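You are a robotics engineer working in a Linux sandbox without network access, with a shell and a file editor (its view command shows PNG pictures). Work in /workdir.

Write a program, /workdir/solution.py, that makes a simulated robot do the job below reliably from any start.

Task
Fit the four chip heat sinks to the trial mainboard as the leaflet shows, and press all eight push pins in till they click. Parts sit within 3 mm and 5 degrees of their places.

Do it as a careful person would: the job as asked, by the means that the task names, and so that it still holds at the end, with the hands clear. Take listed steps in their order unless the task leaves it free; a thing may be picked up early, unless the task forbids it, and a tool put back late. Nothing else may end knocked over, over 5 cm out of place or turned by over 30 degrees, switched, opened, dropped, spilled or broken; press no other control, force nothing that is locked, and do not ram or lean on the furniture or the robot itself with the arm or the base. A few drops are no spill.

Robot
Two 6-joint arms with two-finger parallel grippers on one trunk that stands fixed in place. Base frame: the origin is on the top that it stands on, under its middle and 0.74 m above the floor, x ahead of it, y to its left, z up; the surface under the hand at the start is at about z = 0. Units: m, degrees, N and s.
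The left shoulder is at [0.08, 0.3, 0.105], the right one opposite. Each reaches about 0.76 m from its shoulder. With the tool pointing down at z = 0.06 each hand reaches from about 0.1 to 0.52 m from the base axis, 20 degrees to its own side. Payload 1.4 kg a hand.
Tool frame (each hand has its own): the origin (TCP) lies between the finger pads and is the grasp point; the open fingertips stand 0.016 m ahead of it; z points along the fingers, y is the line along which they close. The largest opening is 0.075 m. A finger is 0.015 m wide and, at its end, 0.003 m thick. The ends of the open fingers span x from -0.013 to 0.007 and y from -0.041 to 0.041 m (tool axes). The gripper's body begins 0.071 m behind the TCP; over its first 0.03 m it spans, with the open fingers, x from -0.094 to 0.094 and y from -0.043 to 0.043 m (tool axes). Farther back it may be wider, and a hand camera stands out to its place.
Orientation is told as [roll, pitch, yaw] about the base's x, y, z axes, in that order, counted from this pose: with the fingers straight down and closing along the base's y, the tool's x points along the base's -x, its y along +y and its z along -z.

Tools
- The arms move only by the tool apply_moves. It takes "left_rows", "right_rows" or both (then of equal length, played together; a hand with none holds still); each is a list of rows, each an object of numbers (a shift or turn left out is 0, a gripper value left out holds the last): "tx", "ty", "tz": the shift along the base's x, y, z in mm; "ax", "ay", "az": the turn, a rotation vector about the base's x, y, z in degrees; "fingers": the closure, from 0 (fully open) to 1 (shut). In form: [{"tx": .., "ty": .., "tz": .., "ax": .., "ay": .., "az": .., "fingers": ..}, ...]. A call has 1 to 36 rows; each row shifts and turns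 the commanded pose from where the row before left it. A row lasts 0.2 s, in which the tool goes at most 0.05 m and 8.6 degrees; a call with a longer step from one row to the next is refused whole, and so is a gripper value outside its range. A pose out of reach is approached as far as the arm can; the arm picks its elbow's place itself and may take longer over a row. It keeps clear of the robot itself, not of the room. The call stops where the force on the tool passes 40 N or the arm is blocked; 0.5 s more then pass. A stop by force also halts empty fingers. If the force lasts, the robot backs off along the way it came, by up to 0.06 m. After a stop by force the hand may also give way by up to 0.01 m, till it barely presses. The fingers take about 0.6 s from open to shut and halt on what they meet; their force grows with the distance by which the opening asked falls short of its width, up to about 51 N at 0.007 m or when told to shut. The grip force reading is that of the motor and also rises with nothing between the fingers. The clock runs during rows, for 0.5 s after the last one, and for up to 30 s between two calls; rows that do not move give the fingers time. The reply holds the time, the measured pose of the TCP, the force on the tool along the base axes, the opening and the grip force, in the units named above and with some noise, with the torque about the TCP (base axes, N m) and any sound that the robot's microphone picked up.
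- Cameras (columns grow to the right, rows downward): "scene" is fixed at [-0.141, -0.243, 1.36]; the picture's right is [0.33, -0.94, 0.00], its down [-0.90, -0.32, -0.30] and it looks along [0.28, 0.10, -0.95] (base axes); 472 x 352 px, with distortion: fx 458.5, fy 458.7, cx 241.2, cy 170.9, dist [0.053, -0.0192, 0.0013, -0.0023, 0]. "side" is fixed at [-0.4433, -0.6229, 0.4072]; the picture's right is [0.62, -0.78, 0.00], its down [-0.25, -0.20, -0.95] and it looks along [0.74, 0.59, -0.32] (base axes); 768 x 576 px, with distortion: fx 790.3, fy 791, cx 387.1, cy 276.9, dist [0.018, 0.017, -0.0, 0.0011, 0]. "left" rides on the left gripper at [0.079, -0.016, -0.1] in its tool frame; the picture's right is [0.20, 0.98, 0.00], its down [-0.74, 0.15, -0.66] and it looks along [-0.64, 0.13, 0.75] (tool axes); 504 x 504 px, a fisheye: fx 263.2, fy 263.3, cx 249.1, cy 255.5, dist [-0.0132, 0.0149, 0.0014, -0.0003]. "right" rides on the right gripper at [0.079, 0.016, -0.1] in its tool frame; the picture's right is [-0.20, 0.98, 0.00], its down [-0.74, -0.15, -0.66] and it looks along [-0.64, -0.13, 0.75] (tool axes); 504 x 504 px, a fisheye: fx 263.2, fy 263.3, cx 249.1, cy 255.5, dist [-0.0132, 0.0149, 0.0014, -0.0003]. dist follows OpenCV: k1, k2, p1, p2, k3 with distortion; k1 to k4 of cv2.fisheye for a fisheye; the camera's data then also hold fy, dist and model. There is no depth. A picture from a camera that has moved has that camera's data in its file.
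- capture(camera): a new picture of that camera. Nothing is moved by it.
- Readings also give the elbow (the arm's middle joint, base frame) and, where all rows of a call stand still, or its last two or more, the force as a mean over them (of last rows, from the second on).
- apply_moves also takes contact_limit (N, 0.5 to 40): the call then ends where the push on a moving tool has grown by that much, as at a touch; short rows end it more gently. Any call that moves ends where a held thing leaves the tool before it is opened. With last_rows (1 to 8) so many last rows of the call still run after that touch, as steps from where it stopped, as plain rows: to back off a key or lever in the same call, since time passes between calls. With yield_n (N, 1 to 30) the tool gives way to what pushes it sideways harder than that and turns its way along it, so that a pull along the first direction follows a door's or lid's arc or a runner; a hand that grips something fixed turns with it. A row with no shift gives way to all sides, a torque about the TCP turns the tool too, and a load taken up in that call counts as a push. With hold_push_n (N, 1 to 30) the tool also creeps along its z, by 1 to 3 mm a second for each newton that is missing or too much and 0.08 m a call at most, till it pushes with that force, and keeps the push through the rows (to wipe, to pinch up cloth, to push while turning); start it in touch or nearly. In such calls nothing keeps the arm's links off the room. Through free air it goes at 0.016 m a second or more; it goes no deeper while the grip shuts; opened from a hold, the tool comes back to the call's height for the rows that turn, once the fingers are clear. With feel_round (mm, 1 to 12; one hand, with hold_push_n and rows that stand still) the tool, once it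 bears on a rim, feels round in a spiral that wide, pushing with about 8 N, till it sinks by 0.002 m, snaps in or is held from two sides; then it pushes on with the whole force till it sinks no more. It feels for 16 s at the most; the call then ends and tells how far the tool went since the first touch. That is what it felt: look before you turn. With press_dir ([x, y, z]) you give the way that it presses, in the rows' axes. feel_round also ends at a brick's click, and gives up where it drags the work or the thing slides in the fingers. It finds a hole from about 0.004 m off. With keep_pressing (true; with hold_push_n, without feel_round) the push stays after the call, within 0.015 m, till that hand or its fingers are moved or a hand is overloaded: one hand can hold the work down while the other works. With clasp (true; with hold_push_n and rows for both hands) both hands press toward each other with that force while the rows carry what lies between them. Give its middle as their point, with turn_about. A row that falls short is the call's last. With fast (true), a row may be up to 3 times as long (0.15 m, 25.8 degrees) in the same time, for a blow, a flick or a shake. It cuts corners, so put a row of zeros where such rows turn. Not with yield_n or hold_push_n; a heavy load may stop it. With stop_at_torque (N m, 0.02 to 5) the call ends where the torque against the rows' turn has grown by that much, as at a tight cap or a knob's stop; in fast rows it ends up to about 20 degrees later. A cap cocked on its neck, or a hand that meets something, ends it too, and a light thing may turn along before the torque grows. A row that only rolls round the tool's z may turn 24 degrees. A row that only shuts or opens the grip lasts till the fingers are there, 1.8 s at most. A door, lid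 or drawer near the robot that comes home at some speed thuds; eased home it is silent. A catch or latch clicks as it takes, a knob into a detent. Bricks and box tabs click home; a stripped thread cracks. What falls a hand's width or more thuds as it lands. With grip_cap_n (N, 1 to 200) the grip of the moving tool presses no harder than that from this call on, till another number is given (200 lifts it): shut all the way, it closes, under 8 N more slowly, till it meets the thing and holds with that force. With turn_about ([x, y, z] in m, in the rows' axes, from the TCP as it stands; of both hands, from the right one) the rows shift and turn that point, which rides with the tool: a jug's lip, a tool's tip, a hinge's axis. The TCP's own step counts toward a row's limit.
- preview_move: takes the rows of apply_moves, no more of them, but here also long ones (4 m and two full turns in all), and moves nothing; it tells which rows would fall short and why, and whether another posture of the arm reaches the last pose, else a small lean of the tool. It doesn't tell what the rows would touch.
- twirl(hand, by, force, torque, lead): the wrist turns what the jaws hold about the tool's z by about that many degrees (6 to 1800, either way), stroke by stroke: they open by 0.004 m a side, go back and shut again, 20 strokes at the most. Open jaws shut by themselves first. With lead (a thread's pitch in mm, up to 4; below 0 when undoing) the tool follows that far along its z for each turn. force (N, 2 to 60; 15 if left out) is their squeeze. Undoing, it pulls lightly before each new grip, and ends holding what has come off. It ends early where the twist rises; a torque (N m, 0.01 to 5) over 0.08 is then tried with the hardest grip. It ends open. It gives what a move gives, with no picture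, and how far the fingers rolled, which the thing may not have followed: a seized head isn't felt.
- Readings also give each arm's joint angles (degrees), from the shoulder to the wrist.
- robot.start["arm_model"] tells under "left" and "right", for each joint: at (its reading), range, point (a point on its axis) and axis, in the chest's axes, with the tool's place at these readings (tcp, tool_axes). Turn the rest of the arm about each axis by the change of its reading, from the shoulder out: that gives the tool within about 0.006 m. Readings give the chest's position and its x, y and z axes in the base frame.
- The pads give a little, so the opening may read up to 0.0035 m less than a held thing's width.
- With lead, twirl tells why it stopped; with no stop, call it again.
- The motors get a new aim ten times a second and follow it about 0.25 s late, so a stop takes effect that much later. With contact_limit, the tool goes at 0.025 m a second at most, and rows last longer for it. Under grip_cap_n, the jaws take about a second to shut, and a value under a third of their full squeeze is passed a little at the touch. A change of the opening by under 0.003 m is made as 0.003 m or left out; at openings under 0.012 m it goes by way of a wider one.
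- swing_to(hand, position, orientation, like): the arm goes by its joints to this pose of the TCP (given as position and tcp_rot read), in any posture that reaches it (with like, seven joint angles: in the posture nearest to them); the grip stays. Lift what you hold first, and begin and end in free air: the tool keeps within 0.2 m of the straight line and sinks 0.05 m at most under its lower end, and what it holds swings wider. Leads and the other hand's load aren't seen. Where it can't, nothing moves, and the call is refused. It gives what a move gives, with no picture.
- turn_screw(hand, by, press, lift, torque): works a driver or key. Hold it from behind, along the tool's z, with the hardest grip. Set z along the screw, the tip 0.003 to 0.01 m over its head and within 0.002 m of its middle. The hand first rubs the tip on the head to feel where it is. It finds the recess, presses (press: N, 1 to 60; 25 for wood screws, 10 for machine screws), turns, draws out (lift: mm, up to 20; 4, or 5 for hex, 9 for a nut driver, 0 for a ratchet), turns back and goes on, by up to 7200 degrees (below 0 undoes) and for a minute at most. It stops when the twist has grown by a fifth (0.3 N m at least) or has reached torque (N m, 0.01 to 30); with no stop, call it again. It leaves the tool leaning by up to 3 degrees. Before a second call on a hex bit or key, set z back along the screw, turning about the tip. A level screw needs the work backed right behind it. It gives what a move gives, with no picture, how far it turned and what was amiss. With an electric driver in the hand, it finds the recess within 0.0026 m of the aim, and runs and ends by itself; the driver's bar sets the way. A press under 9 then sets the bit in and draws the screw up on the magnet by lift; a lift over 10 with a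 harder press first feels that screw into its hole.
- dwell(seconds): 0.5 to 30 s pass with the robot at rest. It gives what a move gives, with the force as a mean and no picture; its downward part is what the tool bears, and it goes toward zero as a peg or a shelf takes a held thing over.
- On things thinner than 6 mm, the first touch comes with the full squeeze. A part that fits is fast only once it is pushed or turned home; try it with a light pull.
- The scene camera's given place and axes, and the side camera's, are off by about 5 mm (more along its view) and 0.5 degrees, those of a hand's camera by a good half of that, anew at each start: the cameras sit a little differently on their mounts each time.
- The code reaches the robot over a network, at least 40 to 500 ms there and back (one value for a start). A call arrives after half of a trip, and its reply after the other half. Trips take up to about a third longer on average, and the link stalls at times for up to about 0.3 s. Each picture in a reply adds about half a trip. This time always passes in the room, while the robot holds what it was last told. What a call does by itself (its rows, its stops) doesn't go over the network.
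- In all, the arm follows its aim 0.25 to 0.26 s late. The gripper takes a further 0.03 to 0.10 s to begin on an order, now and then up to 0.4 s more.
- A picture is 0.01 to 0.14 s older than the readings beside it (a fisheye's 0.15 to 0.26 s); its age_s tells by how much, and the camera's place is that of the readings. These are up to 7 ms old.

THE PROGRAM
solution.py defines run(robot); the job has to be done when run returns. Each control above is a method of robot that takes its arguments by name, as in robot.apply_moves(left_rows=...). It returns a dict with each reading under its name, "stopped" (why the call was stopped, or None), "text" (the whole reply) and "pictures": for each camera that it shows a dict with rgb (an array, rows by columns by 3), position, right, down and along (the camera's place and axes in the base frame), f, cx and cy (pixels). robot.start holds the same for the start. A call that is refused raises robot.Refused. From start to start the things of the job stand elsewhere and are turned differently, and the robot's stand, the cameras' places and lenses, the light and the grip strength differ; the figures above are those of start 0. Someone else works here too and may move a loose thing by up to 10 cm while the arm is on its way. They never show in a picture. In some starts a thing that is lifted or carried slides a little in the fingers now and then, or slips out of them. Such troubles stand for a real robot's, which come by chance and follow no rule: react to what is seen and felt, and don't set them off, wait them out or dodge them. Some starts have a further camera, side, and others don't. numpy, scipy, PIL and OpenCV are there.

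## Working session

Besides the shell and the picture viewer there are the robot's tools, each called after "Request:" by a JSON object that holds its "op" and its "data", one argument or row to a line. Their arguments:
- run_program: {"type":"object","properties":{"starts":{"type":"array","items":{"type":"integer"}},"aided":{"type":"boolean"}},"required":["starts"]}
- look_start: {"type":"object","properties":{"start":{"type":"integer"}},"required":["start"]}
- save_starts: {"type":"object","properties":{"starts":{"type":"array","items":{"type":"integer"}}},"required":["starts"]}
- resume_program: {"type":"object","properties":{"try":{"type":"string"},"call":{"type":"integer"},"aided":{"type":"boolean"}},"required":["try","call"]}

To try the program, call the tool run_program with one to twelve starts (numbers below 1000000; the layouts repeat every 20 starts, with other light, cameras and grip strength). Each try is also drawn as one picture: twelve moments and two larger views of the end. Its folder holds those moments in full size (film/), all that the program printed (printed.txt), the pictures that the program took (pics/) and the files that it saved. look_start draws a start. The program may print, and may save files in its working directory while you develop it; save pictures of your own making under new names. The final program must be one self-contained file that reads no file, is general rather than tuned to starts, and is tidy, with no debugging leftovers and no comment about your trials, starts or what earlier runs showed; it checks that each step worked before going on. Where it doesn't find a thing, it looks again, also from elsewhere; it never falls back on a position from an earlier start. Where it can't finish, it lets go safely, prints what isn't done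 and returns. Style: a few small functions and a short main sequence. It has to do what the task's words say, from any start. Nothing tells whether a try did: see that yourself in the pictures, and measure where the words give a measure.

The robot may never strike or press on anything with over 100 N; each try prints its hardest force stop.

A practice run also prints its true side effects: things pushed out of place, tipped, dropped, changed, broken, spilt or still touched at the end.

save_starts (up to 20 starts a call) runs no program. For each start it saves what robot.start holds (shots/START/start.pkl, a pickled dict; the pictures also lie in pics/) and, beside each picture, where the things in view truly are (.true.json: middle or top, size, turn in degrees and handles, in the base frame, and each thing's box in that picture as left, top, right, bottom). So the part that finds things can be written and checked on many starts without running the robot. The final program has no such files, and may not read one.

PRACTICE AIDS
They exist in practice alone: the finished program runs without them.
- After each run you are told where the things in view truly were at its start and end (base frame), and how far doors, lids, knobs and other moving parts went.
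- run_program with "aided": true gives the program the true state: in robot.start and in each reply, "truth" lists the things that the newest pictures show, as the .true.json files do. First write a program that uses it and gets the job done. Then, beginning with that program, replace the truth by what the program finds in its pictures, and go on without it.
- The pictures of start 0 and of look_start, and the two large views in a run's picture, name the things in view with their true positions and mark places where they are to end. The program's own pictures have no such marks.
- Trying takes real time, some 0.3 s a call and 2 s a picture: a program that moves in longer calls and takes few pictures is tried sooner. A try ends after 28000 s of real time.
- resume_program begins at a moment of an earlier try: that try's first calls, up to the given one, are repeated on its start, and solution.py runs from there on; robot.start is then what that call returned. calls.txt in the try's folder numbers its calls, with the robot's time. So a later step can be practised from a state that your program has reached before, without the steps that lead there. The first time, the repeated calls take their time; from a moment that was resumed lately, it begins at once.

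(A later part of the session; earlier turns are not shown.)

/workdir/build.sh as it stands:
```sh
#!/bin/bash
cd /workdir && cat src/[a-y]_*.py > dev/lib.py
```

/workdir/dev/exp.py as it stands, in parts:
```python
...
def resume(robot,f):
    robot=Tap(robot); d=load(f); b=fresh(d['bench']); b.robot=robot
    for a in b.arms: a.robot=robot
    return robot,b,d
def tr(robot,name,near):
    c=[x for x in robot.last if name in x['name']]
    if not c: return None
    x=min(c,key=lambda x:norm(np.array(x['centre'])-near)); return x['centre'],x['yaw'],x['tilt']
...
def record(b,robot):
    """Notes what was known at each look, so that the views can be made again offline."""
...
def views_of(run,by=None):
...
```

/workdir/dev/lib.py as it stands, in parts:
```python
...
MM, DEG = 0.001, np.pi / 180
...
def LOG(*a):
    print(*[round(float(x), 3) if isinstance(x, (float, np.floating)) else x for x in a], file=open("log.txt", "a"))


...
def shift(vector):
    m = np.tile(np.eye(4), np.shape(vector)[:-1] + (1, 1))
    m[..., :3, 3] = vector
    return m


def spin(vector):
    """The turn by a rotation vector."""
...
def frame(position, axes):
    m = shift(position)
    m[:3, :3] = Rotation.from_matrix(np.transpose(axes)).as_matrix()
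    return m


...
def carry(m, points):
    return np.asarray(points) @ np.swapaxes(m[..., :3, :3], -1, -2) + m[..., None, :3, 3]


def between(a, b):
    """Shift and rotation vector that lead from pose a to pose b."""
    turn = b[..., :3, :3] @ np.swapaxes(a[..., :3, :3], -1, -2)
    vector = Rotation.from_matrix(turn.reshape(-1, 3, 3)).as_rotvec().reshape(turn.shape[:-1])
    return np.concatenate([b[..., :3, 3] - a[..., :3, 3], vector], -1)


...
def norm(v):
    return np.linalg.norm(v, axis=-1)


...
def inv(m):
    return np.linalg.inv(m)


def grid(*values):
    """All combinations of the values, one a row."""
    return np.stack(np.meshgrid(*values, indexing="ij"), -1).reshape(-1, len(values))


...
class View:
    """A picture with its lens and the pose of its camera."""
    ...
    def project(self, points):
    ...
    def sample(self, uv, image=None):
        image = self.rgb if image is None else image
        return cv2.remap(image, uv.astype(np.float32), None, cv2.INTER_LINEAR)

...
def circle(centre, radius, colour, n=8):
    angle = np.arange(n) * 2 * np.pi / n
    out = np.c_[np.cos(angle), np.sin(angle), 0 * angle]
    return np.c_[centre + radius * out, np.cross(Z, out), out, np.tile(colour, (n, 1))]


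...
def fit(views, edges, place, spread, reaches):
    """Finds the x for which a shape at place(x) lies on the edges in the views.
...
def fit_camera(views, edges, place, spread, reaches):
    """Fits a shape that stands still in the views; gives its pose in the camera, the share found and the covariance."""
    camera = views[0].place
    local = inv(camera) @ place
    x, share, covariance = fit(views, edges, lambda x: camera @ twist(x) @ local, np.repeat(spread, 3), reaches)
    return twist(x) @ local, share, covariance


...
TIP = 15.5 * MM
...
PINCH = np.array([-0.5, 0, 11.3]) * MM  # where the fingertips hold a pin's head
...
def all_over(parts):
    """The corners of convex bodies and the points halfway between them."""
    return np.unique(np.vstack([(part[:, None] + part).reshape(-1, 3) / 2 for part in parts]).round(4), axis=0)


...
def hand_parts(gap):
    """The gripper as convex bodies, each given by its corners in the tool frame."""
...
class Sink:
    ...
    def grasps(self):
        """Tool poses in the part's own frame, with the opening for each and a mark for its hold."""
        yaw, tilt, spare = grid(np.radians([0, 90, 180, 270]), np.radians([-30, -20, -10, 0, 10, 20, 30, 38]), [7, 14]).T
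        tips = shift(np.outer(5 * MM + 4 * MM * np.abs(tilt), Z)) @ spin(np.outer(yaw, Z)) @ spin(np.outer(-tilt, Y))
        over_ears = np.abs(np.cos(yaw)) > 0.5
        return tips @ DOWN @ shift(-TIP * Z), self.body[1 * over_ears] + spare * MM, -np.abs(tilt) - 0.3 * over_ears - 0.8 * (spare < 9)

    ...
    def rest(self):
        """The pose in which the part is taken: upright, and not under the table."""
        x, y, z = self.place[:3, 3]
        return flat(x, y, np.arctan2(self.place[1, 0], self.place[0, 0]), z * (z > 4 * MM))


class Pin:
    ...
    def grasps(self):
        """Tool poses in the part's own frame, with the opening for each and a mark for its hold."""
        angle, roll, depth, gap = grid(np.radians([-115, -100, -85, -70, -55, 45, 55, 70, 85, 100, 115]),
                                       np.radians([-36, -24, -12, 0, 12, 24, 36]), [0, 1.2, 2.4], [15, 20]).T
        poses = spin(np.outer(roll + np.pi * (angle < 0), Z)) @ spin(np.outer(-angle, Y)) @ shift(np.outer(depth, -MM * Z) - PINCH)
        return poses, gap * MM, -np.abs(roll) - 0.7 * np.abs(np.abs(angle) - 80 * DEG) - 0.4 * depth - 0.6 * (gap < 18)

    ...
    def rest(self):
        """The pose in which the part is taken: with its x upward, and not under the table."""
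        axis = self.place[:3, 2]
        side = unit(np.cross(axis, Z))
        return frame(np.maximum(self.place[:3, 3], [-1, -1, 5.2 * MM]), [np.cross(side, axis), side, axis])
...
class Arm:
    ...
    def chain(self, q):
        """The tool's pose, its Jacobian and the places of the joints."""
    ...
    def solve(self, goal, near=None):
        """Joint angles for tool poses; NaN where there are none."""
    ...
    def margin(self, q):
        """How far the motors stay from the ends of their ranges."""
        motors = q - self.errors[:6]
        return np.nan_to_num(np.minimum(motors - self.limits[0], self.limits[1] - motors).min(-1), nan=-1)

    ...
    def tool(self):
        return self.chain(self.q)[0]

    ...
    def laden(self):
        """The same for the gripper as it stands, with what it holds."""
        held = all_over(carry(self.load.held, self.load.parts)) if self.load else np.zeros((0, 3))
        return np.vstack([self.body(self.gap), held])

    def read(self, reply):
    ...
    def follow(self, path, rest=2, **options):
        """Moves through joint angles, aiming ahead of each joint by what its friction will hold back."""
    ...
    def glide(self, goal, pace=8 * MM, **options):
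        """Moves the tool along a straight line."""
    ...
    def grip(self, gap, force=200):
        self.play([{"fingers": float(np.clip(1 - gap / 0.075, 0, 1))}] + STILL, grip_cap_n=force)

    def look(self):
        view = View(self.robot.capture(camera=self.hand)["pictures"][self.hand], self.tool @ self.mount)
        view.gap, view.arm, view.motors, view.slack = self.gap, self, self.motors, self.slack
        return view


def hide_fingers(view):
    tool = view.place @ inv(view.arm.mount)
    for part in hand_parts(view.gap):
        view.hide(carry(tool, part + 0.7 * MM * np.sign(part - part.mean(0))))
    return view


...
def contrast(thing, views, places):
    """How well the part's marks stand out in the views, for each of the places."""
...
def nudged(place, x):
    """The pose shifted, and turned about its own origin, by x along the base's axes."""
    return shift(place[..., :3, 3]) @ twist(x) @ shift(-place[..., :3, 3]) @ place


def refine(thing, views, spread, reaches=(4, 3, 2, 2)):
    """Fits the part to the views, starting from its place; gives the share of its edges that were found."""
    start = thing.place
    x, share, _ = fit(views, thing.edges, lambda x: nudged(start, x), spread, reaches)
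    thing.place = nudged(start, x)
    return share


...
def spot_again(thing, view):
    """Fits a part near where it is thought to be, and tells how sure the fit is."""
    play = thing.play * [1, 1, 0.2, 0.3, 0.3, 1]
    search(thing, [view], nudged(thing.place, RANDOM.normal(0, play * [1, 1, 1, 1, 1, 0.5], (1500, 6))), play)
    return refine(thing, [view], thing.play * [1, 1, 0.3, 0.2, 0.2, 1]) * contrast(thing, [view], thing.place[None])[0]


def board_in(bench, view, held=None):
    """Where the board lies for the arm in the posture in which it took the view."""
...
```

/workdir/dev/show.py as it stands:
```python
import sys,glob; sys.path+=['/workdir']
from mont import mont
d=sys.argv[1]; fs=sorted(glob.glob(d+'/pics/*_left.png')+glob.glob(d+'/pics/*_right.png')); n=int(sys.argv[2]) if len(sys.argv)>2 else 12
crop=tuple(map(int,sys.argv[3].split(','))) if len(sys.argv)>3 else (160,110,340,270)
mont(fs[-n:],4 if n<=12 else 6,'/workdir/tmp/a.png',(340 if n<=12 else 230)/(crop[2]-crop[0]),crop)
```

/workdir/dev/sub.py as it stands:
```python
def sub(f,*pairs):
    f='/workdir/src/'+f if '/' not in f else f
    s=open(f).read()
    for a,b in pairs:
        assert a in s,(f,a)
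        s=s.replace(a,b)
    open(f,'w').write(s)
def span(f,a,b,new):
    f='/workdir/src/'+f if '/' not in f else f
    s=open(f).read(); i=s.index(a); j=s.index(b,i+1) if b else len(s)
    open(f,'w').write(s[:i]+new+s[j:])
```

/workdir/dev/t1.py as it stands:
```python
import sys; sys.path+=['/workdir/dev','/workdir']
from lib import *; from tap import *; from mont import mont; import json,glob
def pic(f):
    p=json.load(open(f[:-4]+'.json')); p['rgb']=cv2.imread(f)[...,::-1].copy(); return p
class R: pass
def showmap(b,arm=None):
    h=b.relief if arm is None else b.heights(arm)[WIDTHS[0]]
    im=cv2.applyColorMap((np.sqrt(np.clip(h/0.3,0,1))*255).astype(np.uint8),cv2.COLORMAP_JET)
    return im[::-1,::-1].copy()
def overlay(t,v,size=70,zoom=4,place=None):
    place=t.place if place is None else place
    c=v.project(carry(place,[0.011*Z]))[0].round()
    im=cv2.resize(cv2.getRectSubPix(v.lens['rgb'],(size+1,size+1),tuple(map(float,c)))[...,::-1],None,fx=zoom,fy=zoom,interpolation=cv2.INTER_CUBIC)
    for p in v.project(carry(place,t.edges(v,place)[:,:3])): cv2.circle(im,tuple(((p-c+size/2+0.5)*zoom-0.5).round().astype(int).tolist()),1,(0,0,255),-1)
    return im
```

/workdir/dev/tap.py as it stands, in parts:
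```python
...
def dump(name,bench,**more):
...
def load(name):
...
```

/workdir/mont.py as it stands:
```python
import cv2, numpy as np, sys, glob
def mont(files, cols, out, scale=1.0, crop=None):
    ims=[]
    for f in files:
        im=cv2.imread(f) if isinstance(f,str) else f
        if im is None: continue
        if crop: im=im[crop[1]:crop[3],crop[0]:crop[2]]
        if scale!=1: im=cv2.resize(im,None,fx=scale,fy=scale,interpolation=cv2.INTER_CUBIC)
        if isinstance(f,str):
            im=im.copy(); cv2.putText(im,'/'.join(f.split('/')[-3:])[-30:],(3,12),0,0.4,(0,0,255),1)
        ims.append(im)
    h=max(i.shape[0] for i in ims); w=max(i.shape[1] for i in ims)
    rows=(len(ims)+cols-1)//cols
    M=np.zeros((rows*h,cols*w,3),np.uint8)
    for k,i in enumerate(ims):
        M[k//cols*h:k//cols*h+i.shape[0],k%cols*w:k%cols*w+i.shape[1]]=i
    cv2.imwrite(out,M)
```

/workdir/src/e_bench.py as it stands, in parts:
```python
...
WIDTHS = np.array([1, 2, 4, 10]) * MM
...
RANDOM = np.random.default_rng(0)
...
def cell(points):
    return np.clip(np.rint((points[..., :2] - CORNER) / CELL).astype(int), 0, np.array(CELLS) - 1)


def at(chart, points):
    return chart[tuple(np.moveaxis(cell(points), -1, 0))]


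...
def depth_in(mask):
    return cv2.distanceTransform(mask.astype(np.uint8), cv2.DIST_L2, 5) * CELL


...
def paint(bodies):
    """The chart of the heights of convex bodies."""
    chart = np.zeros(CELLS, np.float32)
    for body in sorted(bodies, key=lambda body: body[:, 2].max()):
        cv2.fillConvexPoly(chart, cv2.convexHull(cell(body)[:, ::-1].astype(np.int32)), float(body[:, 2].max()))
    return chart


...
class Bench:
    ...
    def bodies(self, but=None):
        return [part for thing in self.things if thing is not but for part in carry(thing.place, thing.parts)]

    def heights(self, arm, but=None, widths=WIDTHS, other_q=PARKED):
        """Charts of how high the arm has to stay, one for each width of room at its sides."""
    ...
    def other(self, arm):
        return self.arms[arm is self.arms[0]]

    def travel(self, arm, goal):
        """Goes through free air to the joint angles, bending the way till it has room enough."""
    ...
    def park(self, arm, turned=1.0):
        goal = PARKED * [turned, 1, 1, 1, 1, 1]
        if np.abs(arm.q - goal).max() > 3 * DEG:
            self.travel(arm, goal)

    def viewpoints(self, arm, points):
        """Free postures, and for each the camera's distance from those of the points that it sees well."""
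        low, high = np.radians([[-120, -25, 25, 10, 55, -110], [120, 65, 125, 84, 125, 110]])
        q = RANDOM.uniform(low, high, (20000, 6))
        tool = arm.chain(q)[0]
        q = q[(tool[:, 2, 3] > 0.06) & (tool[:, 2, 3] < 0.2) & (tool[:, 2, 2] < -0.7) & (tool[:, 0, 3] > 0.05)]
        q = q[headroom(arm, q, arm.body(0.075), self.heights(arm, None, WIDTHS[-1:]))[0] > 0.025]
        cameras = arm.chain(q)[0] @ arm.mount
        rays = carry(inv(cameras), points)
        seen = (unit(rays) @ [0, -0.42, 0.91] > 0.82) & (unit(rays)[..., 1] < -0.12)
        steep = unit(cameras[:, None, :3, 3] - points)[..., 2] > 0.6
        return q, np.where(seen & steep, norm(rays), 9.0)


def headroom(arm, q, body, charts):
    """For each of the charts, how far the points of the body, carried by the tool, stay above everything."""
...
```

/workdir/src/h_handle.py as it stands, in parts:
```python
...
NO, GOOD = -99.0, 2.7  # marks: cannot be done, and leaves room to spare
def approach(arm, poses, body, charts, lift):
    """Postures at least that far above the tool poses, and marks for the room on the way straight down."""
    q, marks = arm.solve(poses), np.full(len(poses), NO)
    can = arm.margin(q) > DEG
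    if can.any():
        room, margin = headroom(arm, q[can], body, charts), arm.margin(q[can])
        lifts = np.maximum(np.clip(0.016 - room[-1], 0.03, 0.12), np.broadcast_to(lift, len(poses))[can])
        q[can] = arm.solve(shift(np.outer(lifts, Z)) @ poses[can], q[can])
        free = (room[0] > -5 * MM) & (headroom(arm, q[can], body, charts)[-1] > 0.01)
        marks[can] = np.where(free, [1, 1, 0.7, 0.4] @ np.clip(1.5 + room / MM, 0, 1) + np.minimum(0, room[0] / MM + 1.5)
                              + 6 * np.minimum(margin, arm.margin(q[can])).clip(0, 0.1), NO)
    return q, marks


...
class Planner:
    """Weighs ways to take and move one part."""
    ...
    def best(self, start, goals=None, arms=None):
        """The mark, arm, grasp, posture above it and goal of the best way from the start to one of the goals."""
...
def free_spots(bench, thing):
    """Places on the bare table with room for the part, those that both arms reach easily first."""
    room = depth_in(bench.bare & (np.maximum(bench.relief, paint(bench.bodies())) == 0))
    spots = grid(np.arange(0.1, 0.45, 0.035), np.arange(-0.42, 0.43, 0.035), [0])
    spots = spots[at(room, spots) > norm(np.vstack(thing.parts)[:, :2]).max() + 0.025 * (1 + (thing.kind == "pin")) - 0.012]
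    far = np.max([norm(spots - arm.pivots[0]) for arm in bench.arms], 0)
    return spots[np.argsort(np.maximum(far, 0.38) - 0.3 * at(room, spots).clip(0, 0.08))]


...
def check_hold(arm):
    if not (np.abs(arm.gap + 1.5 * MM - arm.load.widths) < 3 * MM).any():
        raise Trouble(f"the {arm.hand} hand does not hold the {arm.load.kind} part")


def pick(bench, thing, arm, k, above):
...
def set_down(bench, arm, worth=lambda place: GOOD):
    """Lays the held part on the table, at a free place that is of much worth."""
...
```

```bash
cd /workdir && cat > tmp/v.py <<'E'
import sys; sys.path+=['/workdir/dev']
from t1 import *; from exp import views_of
U=np.repeat([MM,DEG],3); ims=[]
for v in views_of('runs/026_start0'):
    hide_fingers(v); r=v.r
    if r['by'][0]=='pick':
        t=r['thing']; spot_again(t,v); p=t.place; s=refine(t,[v],np.r_[4*MM,4*MM,4*MM,0.3*DEG,0.3*DEG,5*DEG]); print('pick',t.kind,round(s,2),between(p,t.place)/U,t.place[2,3]*1000)
    elif r['load']:
        t=r['load']; p=v.arm.tool@t.held
        x,s,c=fit([v],t.edges,lambda x:v.arm.tool@nudged(t.held,x),np.array([3,0.3,3,0.5,3,0.5])*U,(6,4,3,2,2)); t.place=v.arm.tool@nudged(t.held,x); print(' held',round(s,2),x/U,np.sqrt(np.diag(c))/U,contrast(t,[v],np.array([p,t.place])))
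    else:
        t=r['things'][-1]; B=board_in(type('B',(),dict(things=r['things'],board=r['board'])),v); v=View(v.lens,v.place); v.arm=r and type('A',(),dict(mount=r['mount'])); v.gap=r['gap']; hide_fingers(v)
        t.place=p=B@t.seat; s=refine(t,[v],np.array([2,2,2,3,3,3])*U,(5,4,3,2,2)); print(' seat',round(s,2),between(p,t.place)/U)
    ims.append(overlay(t,v,170,2))
mont(ims,3,'tmp/a.png')
E
python tmp/v.py
```

```text
pick black 0.84 [ 0.18  0.09 -0.31  0.06 -0.06  0.04] -0.8562639740468427
 held 0.79 [-0.32  0.05  0.58  0.1  -0.89 -0.14] [0.54 0.17 0.67 0.45 1.02 0.24] [0.36 0.36]
 seat 0.78 [-0.23 -0.7  -1.21 -1.08 -0.01 -0.08]
pick gold 0.88 [ 0.18  0.02 -0.23  0.01 -0.08  0.  ] -1.6679121967895358
 held 0.84 [ 0.86 -0.22 -0.08 -0.19 -1.73 -0.24] [0.35 0.19 0.56 0.45 0.41 0.33] [0.28 0.32]
 seat 0.93 [ 0.28 -3.36  2.54 -4.31 -0.97 -0.05]
pick blue 0.86 [ 0.05  0.06 -0.08  0.32  0.04  0.12] 0.1485504191037156
 held 0.73 [ 0.17  0.12 -1.6   0.02 -0.21 -0.1 ] [0.23 0.11 0.31 0.41 1.07 0.28] [0.37 0.41]
 seat 0.7 [ 0.54  0.09  0.13  0.62 -2.74  0.07]
pick silver 0.9 [-0.09  0.2  -0.4  -0.05  0.04 -0.  ] 0.8311511118888817
 held 0.77 [-0.13 -0.06 -0.7  -0.13 -0.62 -0.04] [0.26 0.11 0.48 0.46 0.41 0.13] [0.12 0.21]
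 seat 0.87 [-0.27  0.34  0.15  0.16  1.71  0.07]
```

View /workdir/tmp/a.png

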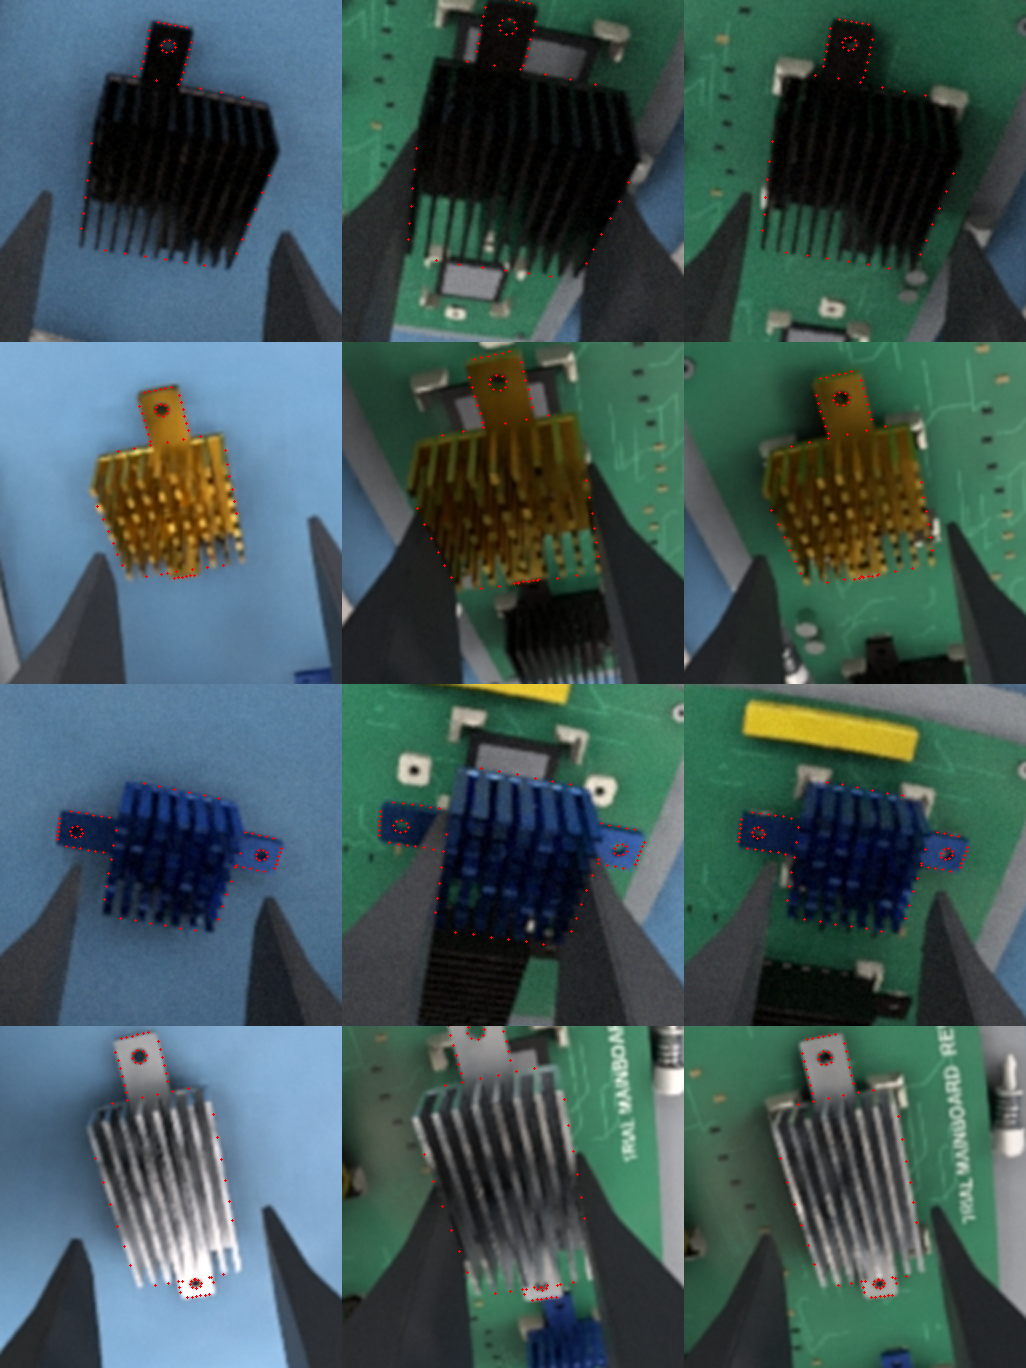

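```bash
cd /workdir && cat > tmp/v.py <<'E'
import sys; sys.path+=['/workdir/dev']
from t1 import *; from exp import views_of
U=np.repeat([MM,DEG],3); ims=[]
TS=dict(black=(400,8,26.2),blue=(318,14,25.2),silver=(320,-104,21.2),gold=(402,-110,22.2))
for v in views_of('runs/026_start0'):
    hide_fingers(v); r=v.r
    if r['load']:
        t=r['load']; p=v.arm.tool@t.held
        x,s,c=fit([v],t.edges,lambda x:v.arm.tool@nudged(t.held,x),np.array([3,0.3,3,0.5,3,0.5])*U,(6,4,3,2,2)); t.place=v.arm.tool@nudged(t.held,x)
        B=board_in(type('B',(),dict(things=r['things'],board=r['board'])),v,t); mid=shift(t.body*Z/2)
        c=min([x for x in r['truth'] if 'sink' in x['name']],key=lambda x:norm(x['centre']-p[:3,3]))
        print(t.kind,'pick',((p-B@t.seat)@mid)[:3,3]*1000,'fit',((t.place-B@t.seat)@mid)[:3,3]*1000,'true',np.array(c['centre'])*1000-TS[t.kind],c['tilt'],c['yaw'],r['q']/DEG)
E
python tmp/v.py; sed -n 27,47p runs/026_start0/tap.txt | cut -c1-200; ls runs/026_start0/film
```

```text
black pick [-0.42 -0.28 28.35] fit [-0.34 -0.5  27.83] true [ 0.   0.  27.8] 0 -90.0 [ 41.59  42.86  60.17  71.13  82.32 -47.98]
gold pick [-1.17  0.67 27.37] fit [-0.94 -0.47 27.29] true [-1.  -2.  28.8] 1 -90.0 [ 31.2   24.17  88.75  62.34  81.33 -57.75]
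blue pick [ 0.22  1.07 29.67] fit [-0.    1.18 31.27] true [ 0.   1.  29.8] 0 -90.0 [42.88 34.12 75.56 71.17 89.71 42.74]
silver pick [ 0.4   0.78 29.68] fit [ 0.48  0.83 30.38] true [ 0.   1.  29.8] 0 90.0 [ 43.83  16.56  99.13  64.62  89.63 -45.73]
27 apply_moves {'right_rows': 6} None [0.2625, 0.1638, 0.0358] [2.7, 4.1, 1.1] 0.0544 0.0 []
28 apply_moves {'right_rows': 3} None [0.2629, 0.164, 0.0345] [0.9, 0.4, -0.7] 0.0544 0.1 []
29 apply_moves {'right_rows': 3} None [0.2628, 0.1635, 0.0351] [-0.3, -0.1, -0.3] 0.0544 0.1 []
30 apply_moves {'right_rows': 3} None [0.2633, 0.1648, 0.0375] [-1.5, -3.6, -1.6] 0.0544 0.0 []
31 apply_moves {'right_rows': 3} None [0.2621, 0.1638, 0.0344] [1.9, 2.9, 1.3] 0.0544 0.0 []
32 apply_moves {'right_rows': 3} None [0.2625, 0.165, 0.0382] [-1.9, -2.2, -1.2] 0.0544 0.1 []
33 apply_moves {'right_rows': 3} None [0.2628, 0.1628, 0.0354] [1.2, 4.4, 0.1] 0.0544 0.1 []
34 apply_moves {'right_rows': 3} None [0.2615, 0.164, 0.0353] [-2.1, -3.9, -1.0] 0.0544 0.0 []
35 apply_moves {'right_rows': 3} None [0.2628, 0.1649, 0.0369] [-1.6, -1.6, 0.4] 0.0544 0.0 []
36 apply_moves {'right_rows': 5, 'contact_limit': 25} None [0.2628, 0.1637, 0.0255] [2.6, 7.0, 0.4] 0.0544 0.0 []
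37 apply_moves {'right_rows': 2, 'grip_cap_n': 200} None [0.2629, 0.1635, 0.0255] [0.3, 2.5, -0.7] 0.0391 51.2 []
38 apply_moves {'right_rows': 7} None [0.2643, 0.1629, 0.059] [-3.4, -6.6, -2.1] 0.0391 51.2 []
39 apply_moves {'right_rows': 24} None [0.3976, -0.1045, 0.0622] [3.0, 1.2, -0.3] 0.0391 50.9 []
40 capture {'camera': 'right'} None None None None None 
41 apply_moves {'right_rows': 5} None [0.3983, -0.1067, 0.0453] [-0.4, -0.3, 0.0] 0.0391 51.0 []
42 apply_moves {'right_rows': 3} None [0.3994, -0.104, 0.0458] [0.9, 0.7, 0.5] 0.0391 51.0 []
43 apply_moves {'right_rows': 3} None [0.3975, -0.1062, 0.0458] [0.0, -0.5, 0.2] 0.0391 50.7 []
44 apply_moves {'right_rows': 3} None [0.3974, -0.1053, 0.0456] [-1.7, -2.3, -0.5] 0.0391 51.4 []
45 apply_moves {'right_rows': 3} None [0.3994, -0.1036, 0.0459] [-0.1, 0.5, -0.5] 0.0391 51.0 []
46 apply_moves {'right_rows': 3} None [0.3983, -0.1043, 0.0459] [0.8, 0.3, 0.2] 0.0391 51.1 []
47 apply_moves {'right_rows': 7, 'contact_limit': 25} None [0.3973, -0.1036, 0.0372] [1.4, 0.0, 4.6] 0.0391 50.5 []
00_266s.png
01_281s.png
02_297s.png
03_314s.png
04_332s.png
05_350s.png
06_350s.png
07_373s.png
08_393s.png
09_414s.png
10_436s.png
11_444s.png
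```

```bash
cd /workdir && cat > tmp/e.py <<'E'
import sys; sys.path.insert(0,'dev')
from sub import *
span('e_bench.py','    def viewpoints(self','        cameras = arm.chain','''    def postures(self, arm):
        """Many free postures with the hand low over the table."""
        low, high = np.radians([[-120, -25, 25, 10, 55, -110], [120, 65, 125, 84, 125, 110]])
        q = RANDOM.uniform(low, high, (20000, 6))
        tool = arm.chain(q)[0]
        q = q[(tool[:, 2, 3] > 0.06) & (tool[:, 2, 3] < 0.2) & (tool[:, 2, 2] < -0.7) & (tool[:, 0, 3] > 0.05)]
        return q[headroom(arm, q, arm.laden(), self.heights(arm, None, WIDTHS[-1:]))[0] > 0.025]

    def free_room(self):
        """A chart of how far the table is bare round each cell."""
        return depth_in(self.bare & (np.maximum(self.relief, paint(self.bodies())) == 0))

    def viewpoints(self, arm, points):
        """Free postures, and for each the camera's distance from those of the points that it sees well."""
        q = self.postures(arm)
''')
sub('h_handle.py',('depth_in(bench.bare & (np.maximum(bench.relief, paint(bench.bodies())) == 0))','bench.free_room()'),
("+ 6 * np.minimum(margin, arm.margin(q[can])).clip(0, 0.1), NO)","+ 6 * np.minimum(margin, arm.margin(q[can])).clip(0, 0.1) - stretch, NO)"),
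("        lifts = np.maximum(","        stretch = 3 * np.maximum(0, 50 * DEG - q[can, 2])\n        lifts = np.maximum("))
E
python tmp/e.py
cat > src/i_pins.py <<'E'


# ---------------------------------------------------------------- pins

STATION = np.radians([50, -10, 120, 10, 90, 50])  # where a hand shows its pin to the other one


def slant(pin):
    """The angle between the held pin and the fingers, toward the camera's side."""
    return np.arctan2(pin.held[0, 2], pin.held[2, 2])


def peg(arm, angles, back=0.0):
    """Poses in which the other hand's shut fingers stand across the pin's way, at these angles round its head."""
    points = PINCH + 0.024 * np.c_[np.sin(angles), 0 * angles, np.cos(angles)] - arm.side * (back + 0.01) * Y
    return arm.tool @ shift(points) @ frame([0, 0, 0], [-Z, np.cross(arm.side * Y, -Z), arm.side * Y])


def swing_pin(bench, arm, goal):
    """Holds the pin lightly by its head while the other hand pushes it round."""
    helper, pin = bench.other(arm), arm.load
    way = np.sign(goal - slant(pin))
    angles = np.linspace(slant(pin) - 36 * DEG * way, goal - 10 * DEG * -way, 16)
    bench.travel(arm, STATION)
    check_hold(arm)
    helper.grip(0)
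    bench.travel(helper, helper.solve(peg(arm, angles[:1], 0.09)[0]))
    helper.glide(peg(arm, angles[:1])[0])
    arm.grip(0, 2)
    helper.follow(helper.solve(peg(arm, angles), helper.q))
    lag = (inv(arm.tool) @ helper.tool @ shift(0.01 * Z))[:3, 3] - PINCH
    LOG("swing", slant(pin) / DEG, arm.reply[arm.hand + "_grasp_force"], np.arctan2(lag[0], lag[2]) / DEG, lag / MM)
    helper.glide(peg(arm, angles[-1:] - 25 * DEG * way)[0])
    arm.grip(0)
    helper.glide(peg(arm, angles[-1:] - 25 * DEG * way, 0.09)[0])
    bench.park(helper)
    pin.held = shift(PINCH + [2 * MM, 0, -3 * MM]) @ spin(goal * Y)


def over_bare_table(bench, arm):
    """Postures in which the camera sees the held part against the bare table, the best first."""
    q = bench.postures(arm)
    tools = arm.chain(q)[0]
    eyes = (tools @ arm.mount)[:, None, :3, 3]
    rays = carry(tools @ arm.load.held, all_over(arm.load.parts)) - eyes
    room = at(bench.free_room(), eyes - rays * eyes[..., 2:] / np.minimum(rays[..., 2:], -MM)).min(1)
    return q[np.argsort(0.003 * norm(q - arm.q) - room.clip(0, 0.025))]
E
./build.sh
cat > solution.py <<'E'
import sys; sys.path.insert(0,'/workdir/dev')
from exp import *
def run(robot):
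    robot,b,d=resume(robot,'/workdir/runs/026_start0/s1.pkl'); record(b,robot)
    for t in b.things:
        if t.kind!='pin': t.place=b.board@t.seat
    pins=[t for t in b.things if t.kind=='pin']
    for i,a in ((0,1),(1,1),(3,0),(4,0),(6,1),(3,1))[:5]:
        t=pins[i]; a=b.arms[a]
        m,a,k,above,_=Planner(b,t).best(t.rest(),None,[a]); LOG('plan',m,np.arctan2(*inv(t.grasps()[0][k])[::2,2][:2])/DEG)
        pick(b,t,a,k,above); v=a.look()
        swing_pin(b,a,20*DEG)
        for q in over_bare_table(b,a)[:2]:
            b.travel(a,q); v=a.look(); c=tr(robot,'pin',a.tool[:3,3])
            ax=spin(c[1]*DEG*Z)[:3,:3]@[np.sin(c[2]*DEG),0,-np.cos(c[2]*DEG)]; LOG('true',a.gap,(inv(a.tool)@np.r_[c[0]-np.array([3,1,0])*MM,1])[:3]*1000,c[1:],ax@a.tool[:3,:3],(ax*[-1,-1,1])@a.tool[:3,:3])
        t.lying=lambda: shift(0.02*Z)@spin(130*DEG*Y)
        set_down(b,a); del t.lying; t.place=shift(t.place[:3,3]*[1,1,0]+0.005*Z)@spin(95*DEG*Y); b.park(a)
    print(robot.n,time.process_time())
E
```

```text
(no output)
```

Request:
{"op": "resume_program", "data": {
  "try": "026_start0",
  "call": 206,
  "aided": true
}}

```text
start 0: the program crashed; ended at 503 s after 25 calls; force stops 0; side effects: pp pin6 is still touched; picture: runs/027_start0/film.png
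truly, at the start (base frame, m): chip heat sink middle [0.396, 0.153, 0.013], turned 8.0 degrees; chip heat sink middle [0.203, 0.183, 0.009], turned -162.0 degrees; chip heat sink middle [0.372, 0.257, 0.012], turned -73.0 degrees; chip heat sink middle [0.184, 0.016, 0.008], turned 129.0 degrees; push pin middle [0.3, -0.411, 0.004], turned 80.0 degrees; push pin middle [0.268, -0.121, 0.011], turned -170.0 degrees; push pin middle [0.173, -0.417, 0.004], turned 114.0 degrees; push pin middle [0.219, -0.079, 0.004], turned -164.0 degrees; push pin middle [0.452, -0.029, 0.011], turned -84.0 degrees; push pin middle [0.479, -0.202, 0.004], turned -40.0 degrees; push pin middle [0.272, -0.221, 0.004], turned -63.0 degrees; push pin middle [0.157, -0.091, 0.004], turned -47.0 degrees; carton middle [0.48, 0.475, 0.045], turned 0.0 degrees; carton middle [0.48, -0.555, 0.045], turned 0.0 degrees; trial mainboard leaflet middle [0.607, 0.068, 0.133], turned -95.0 degrees; carton middle [0.48, 0.705, 0.045], turned 0.0 degrees
truly, at the end (base frame, m): chip heat sink middle [0.4, 0.008, 0.026], turned -90.0 degrees; chip heat sink middle [0.402, -0.114, 0.025], turned -90.0 degrees; chip heat sink middle [0.318, 0.014, 0.025], turned -90.0 degrees; chip heat sink middle [0.32, -0.104, 0.021], turned 90.0 degrees; push pin middle [0.3, -0.411, 0.004], turned 80.0 degrees; push pin middle [0.268, -0.121, 0.011], turned -170.0 degrees; push pin middle [0.173, -0.417, 0.004], turned 114.0 degrees; push pin middle [0.219, -0.079, 0.004], turned -164.0 degrees; push pin middle [0.452, -0.029, 0.011], turned -84.0 degrees; push pin middle [0.479, -0.202, 0.004], turned -40.0 degrees; push pin middle [0.204, -0.147, 0.054], turned 45.0 degrees; push pin middle [0.157, -0.091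, 0.004], turned -47.0 degrees; carton middle [0.48, 0.475, 0.045], turned 0.0 degrees; carton middle [0.48, 0.705, 0.045], turned 0.0 degrees; fin pack middle [0.285, 0.925, 0.01], turned -90.0 degrees
Traceback (most recent call last):
  File "solution.py", line 17, in run
    set_down(b,a); del t.lying; t.place=shift(t.place[:3,3]*[1,1,0]+0.005*Z)@spin(95*DEG*Y); b.park(a)
    ~~~~~~~~^^^^^
  File "/workdir/dev/lib.py", line 1125, in set_down
    raise Trouble(f"there is no place to lay the {thing.kind} part down")
lib.Trouble: there is no place to lay the pin part down
```

```bash
cd /workdir && cat runs/027_start0/log.txt; grep -v "None \[.*\[\]$" runs/027_start0/tap.txt | grep -v capture | cut -c1-300 | head -20; python dev/show.py runs/027_start0 20 190,130,320,260
```

```text
plan 3.639 -85.0
pick pin right 103 0.759 [ 0.94  0.29  0.94  0.7   2.51 -0.48]
down True True [-0.51 -0.2  -0.17 -0.37 -0.01 -0.12] [-0.6, 0.8, 1.2]
held 0.009 [-0.75  0.   10.92]
swing -84.879 5.9 28.822 [10.67 -0.89 19.39]
true 0.008 [-6.93 -1.06 18.2 ] (99.0, 62) [-0.08  0.58  0.81] [ 0.45 -0.89 -0.01]
true 0.008 [-7.65 -0.03 18.53] (45.0, 25) [-0.39  0.4   0.83] [ 0.06 -0.3   0.95]
```

View /workdir/tmp/a.png

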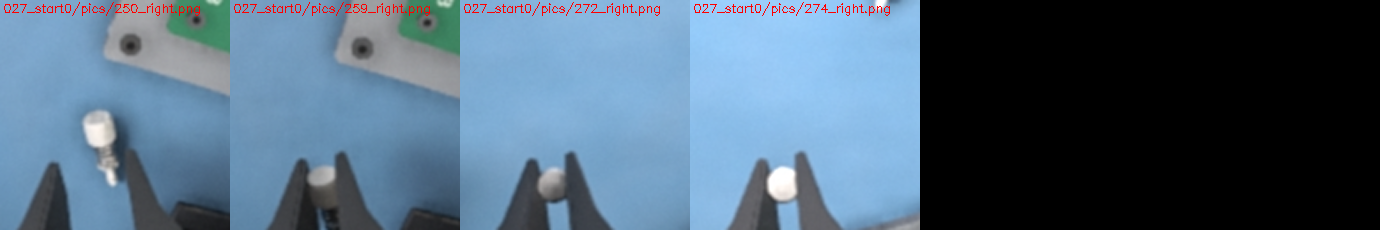

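```bash
cd /workdir && cat > solution.py <<'E'
import sys; sys.path.insert(0,'/workdir/dev')
from exp import *
def run(robot):
    robot,b,d=resume(robot,'/workdir/runs/026_start0/s1.pkl'); record(b,robot)
    for t in b.things:
        if t.kind!='pin': t.place=b.board@t.seat
    pins=[t for t in b.things if t.kind=='pin']
    t=pins[0]; a=b.arms[1]; h=b.arms[0]
    m,a,k,above,_=Planner(b,t).best(t.rest(),None,[a])
    pick(b,t,a,k,above)
    angles=np.radians(np.arange(-121,31,10))
    b.travel(a,STATION); h.grip(0); b.travel(h,h.solve(peg(a,angles[:1],0.09)[0])); h.glide(peg(a,angles[:1])[0]); a.grip(0,2)
    dump('s1.pkl',b); LOG('call',robot.n)
    for k in range(1,16,2):
        h.follow(h.solve(peg(a,angles[k:k+2]),h.q)); h.look(); a.read(h.reply)
        lag=(inv(a.tool)@h.tool@shift(0.01*Z))[:3,3]-PINCH; c=tr(robot,'pin',a.tool[:3,3])
        LOG(np.arctan2(lag[0],lag[2])/DEG,lag*1000,(inv(a.tool)@np.r_[c[0]-np.array([3,1,0])*MM,1])[:3]*1000,c[1:],a.gap*1000,h.reply['left_force'])
E
```

```text
(no output)
```

Request:
{"op": "resume_program", "data": {
  "try": "026_start0",
  "call": 206,
  "aided": true
}}

```text
start 0: the program ran to its end; ended at 489 s after 29 calls; force stops 0; side effects: pp pin6 is still touched; picture: runs/028_start0/film.png
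truly, at the start (base frame, m): chip heat sink middle [0.396, 0.153, 0.013], turned 8.0 degrees; chip heat sink middle [0.203, 0.183, 0.009], turned -162.0 degrees; chip heat sink middle [0.372, 0.257, 0.012], turned -73.0 degrees; chip heat sink middle [0.184, 0.016, 0.008], turned 129.0 degrees; push pin middle [0.3, -0.411, 0.004], turned 80.0 degrees; push pin middle [0.268, -0.121, 0.011], turned -170.0 degrees; push pin middle [0.173, -0.417, 0.004], turned 114.0 degrees; push pin middle [0.219, -0.079, 0.004], turned -164.0 degrees; push pin middle [0.452, -0.029, 0.011], turned -84.0 degrees; push pin middle [0.479, -0.202, 0.004], turned -40.0 degrees; push pin middle [0.272, -0.221, 0.004], turned -63.0 degrees; push pin middle [0.157, -0.091, 0.004], turned -47.0 degrees; carton middle [0.48, 0.475, 0.045], turned 0.0 degrees; carton middle [0.48, -0.555, 0.045], turned 0.0 degrees; trial mainboard leaflet middle [0.607, 0.068, 0.133], turned -95.0 degrees; carton middle [0.48, 0.705, 0.045], turned 0.0 degrees
truly, at the end (base frame, m): chip heat sink middle [0.4, 0.008, 0.026], turned -90.0 degrees; chip heat sink middle [0.402, -0.114, 0.025], turned -90.0 degrees; chip heat sink middle [0.318, 0.014, 0.025], turned -90.0 degrees; chip heat sink middle [0.32, -0.104, 0.021], turned 90.0 degrees; push pin middle [0.3, -0.411, 0.004], turned 80.0 degrees; push pin middle [0.268, -0.121, 0.011], turned -170.0 degrees; push pin middle [0.173, -0.417, 0.004], turned 114.0 degrees; push pin middle [0.219, -0.079, 0.004], turned -164.0 degrees; push pin middle [0.452, -0.029, 0.011], turned -84.0 degrees; push pin middle [0.479, -0.202, 0.004], turned -40.0 degrees; push pin middle [0.336, 0.055, 0.175], turned 67.0 degrees; push pin middle [0.157, -0.091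, 0.004], turned -47.0 degrees; trial mainboard leaflet middle [0.607, 0.068, 0.133], turned -95.0 degrees
```

```bash
cd /workdir && cat runs/028_start0/log.txt; python dev/show.py runs/028_start0 8 190,150,320,270
```

```text
pick pin right 103 0.761 [0.98 0.01 0.48 0.88 1.85 0.23]
down True True [-0.99 -0.1   0.46 -0.02  0.2   0.1 ] [0.4, 0.7, 4.0]
held 0.009 [-1.11  0.   11.49]
call 13
-117.543 [-20.65  13.8  -10.77] [-14.46  -3.32  11.32] (-136.0, 125) 9.2 [-4.7, 3.2, 0.7]
-113.284 [-20.57  12.95  -8.85] [-14.63  -3.63  10.95] (-138.0, 125) 9.2 [-2.8, 3.9, 5.0]
-109.437 [-21.28  12.45  -7.51] [-14.51  -3.79  11.52] (-138.0, 125) 9.2 [-3.1, 3.1, 5.7]
-107.545 [-20.79  12.1   -6.57] [-14.44  -3.84  11.4 ] (-139.0, 125) 9.2 [-3.6, 3.1, 5.7]
-104.691 [-20.07  12.49  -5.26] [-13.25  -3.34  11.11] (-138.0, 125) 9.2 [-0.3, 1.6, 5.0]
-56.835 [-15.47   5.21  10.11] [-10.84  -3.25  15.56] (-134.0, 106) 9.7 [0.9, 1.2, 2.5]
-35.939 [-10.68   5.96  14.73] [-8.1  -3.18 17.87] (41.0, 87) 10.2 [2.5, 2.6, 3.9]
47.591 [ 18.83 -20.77  17.2 ] [-5.7  -1.57 21.02] (67.0, 73) 10.2 [1.2, 0.3, 0.5]
```

View /workdir/tmp/a.png

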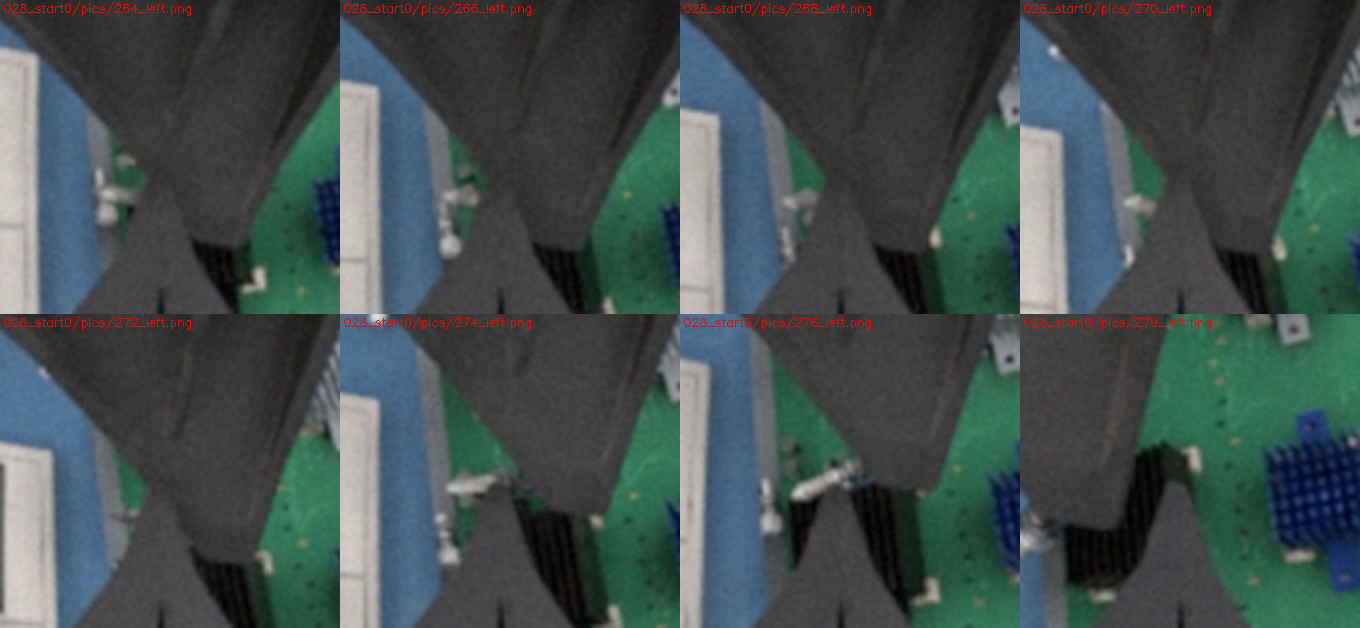

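```bash
cd /workdir && cat > tmp/v.py <<'E'
import sys; sys.path+=['/workdir/dev']
from t1 import *; from exp import views_of
U=np.repeat([MM,DEG],3); ims=[]
d=load('runs/022_start0/s2.pkl'); b=d['bench']
def err(v,board):
    hide_fingers(v); seen,s,c=fit_camera([v],board_edges,board,(5*MM,1*DEG),(14,10,5,3,2)); T=v.place@inv(v.arm.mount)@shift(TIP*Z)
    true=board@inv(v.place@seen)@T; return round(s,2),between(T,true)/U
for v in d['V'][-4:]: print(v.arm.hand,*err(v,b.board))
vs=list(views_of('runs/028_start0'))
for v in vs[1::3]: print(v.arm.hand,*err(v,v.r['board']),v.r['q']/DEG)
v=vs[1]; a=b.arms[1]; T=a.chain(STATION)[0]; print(T)
im=cv2.resize(v.lens['rgb'][...,::-1],None,fx=3,fy=3,interpolation=cv2.INTER_CUBIC)
v=d['V'][-1]; T=d['V'][-2].place@inv(a.mount)
im=cv2.resize(v.lens['rgb'][...,::-1],None,fx=5,fy=5,interpolation=cv2.INTER_CUBIC)
for p in v.project(carry(T,np.vstack(hand_parts(0.0085)[:12]))): cv2.circle(im,tuple(((p+0.5)*5-0.5).round().astype(int).tolist()),3,(0,0,255),-1)
cv2.imwrite('tmp/a.png',im[200:900,700:1500])
E
python tmp/v.py
```

```text
right 0.97 [-0.82  4.55  5.24  1.46 -0.25  0.83]
left 0.66 [-0.21 -0.39 -0.08 -0.12 -0.06  0.03]
right 0.97 [-1.61  5.37  5.66  1.54 -0.22  0.96]
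left 0.75 [ 0.55 -0.04  0.43 -0.05  0.22 -0.08]
left 0.35 [-0.88  0.84 -1.54  0.02 -0.41  0.1 ] [ 20.25  -4.9  116.07  32.73  49.42  93.22]
left 0.39 [-2.64 -2.59  1.28  0.14 -0.29 -0.52] [ 18.38   0.59 117.1   26.04  40.2   89.95]
left 0.42 [ 0.74  0.25 -0.17 -0.21  0.03  0.14] [ 17.15  -3.67 126.43  18.97  44.22  91.86]
[[-0.79 -0.25  0.56  0.31]
 [ 0.24  0.71  0.66  0.05]
 [-0.57  0.66 -0.5   0.19]
 [ 0.    0.    0.    1.  ]]
```

View /workdir/tmp/a.png

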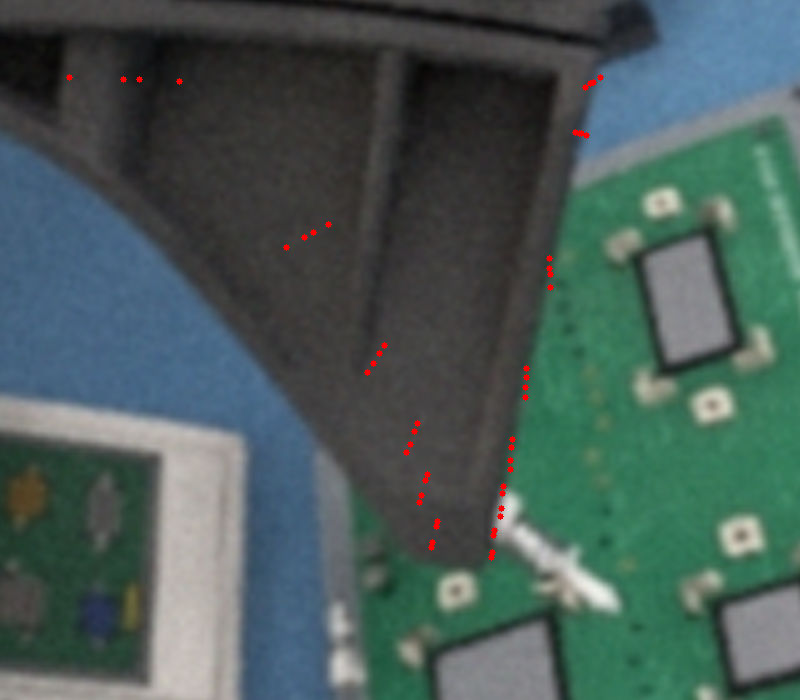

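```bash
cd /workdir && cat > tmp/v.py <<'E'
import sys; sys.path+=['/workdir/dev']
from t1 import *; from exp import views_of
d=load('runs/022_start0/s2.pkl'); b=d['bench']; a=b.arms[1]; ims=[]
for k,y in ((-1,0.0055),(-3,0.0055),(-3,0.012)):
    v=d['V'][k]; T=d['V'][k-1].place@inv(a.mount); s=np.sign((inv(T)@v.place)[1,3]); print((inv(T)@v.place)[:3,3])
    g=grid(np.arange(-75,25,0.2),[s*y*1000],np.arange(-80,25,0.2))*MM; n=len(np.arange(-75,25,0.2))
    uv=v.project(carry(T,g)).reshape(-1,len(np.arange(-80,25,0.2)),2)[:n]
    im=np.clip(v.sample(uv).transpose(1,0,2)[...,::-1]*1.5,0,255).astype(np.uint8).copy()
    for x in range(-70,21,10): cv2.line(im,((x+75)*5,0),((x+75)*5,600),(0,0,255) if x==0 else (0,200,200),1)
    for z in range(-70,21,10): cv2.line(im,(0,(z+80)*5),(600,(z+80)*5),(0,0,255) if z==0 else (0,200,200),1)
    ims.append(im)
mont(ims,3,'tmp/a.png')
E
python tmp/v.py
```

```text
[ 0.    0.2  -0.05]
[ 0.    0.13 -0.05]
[ 0.    0.13 -0.05]
```

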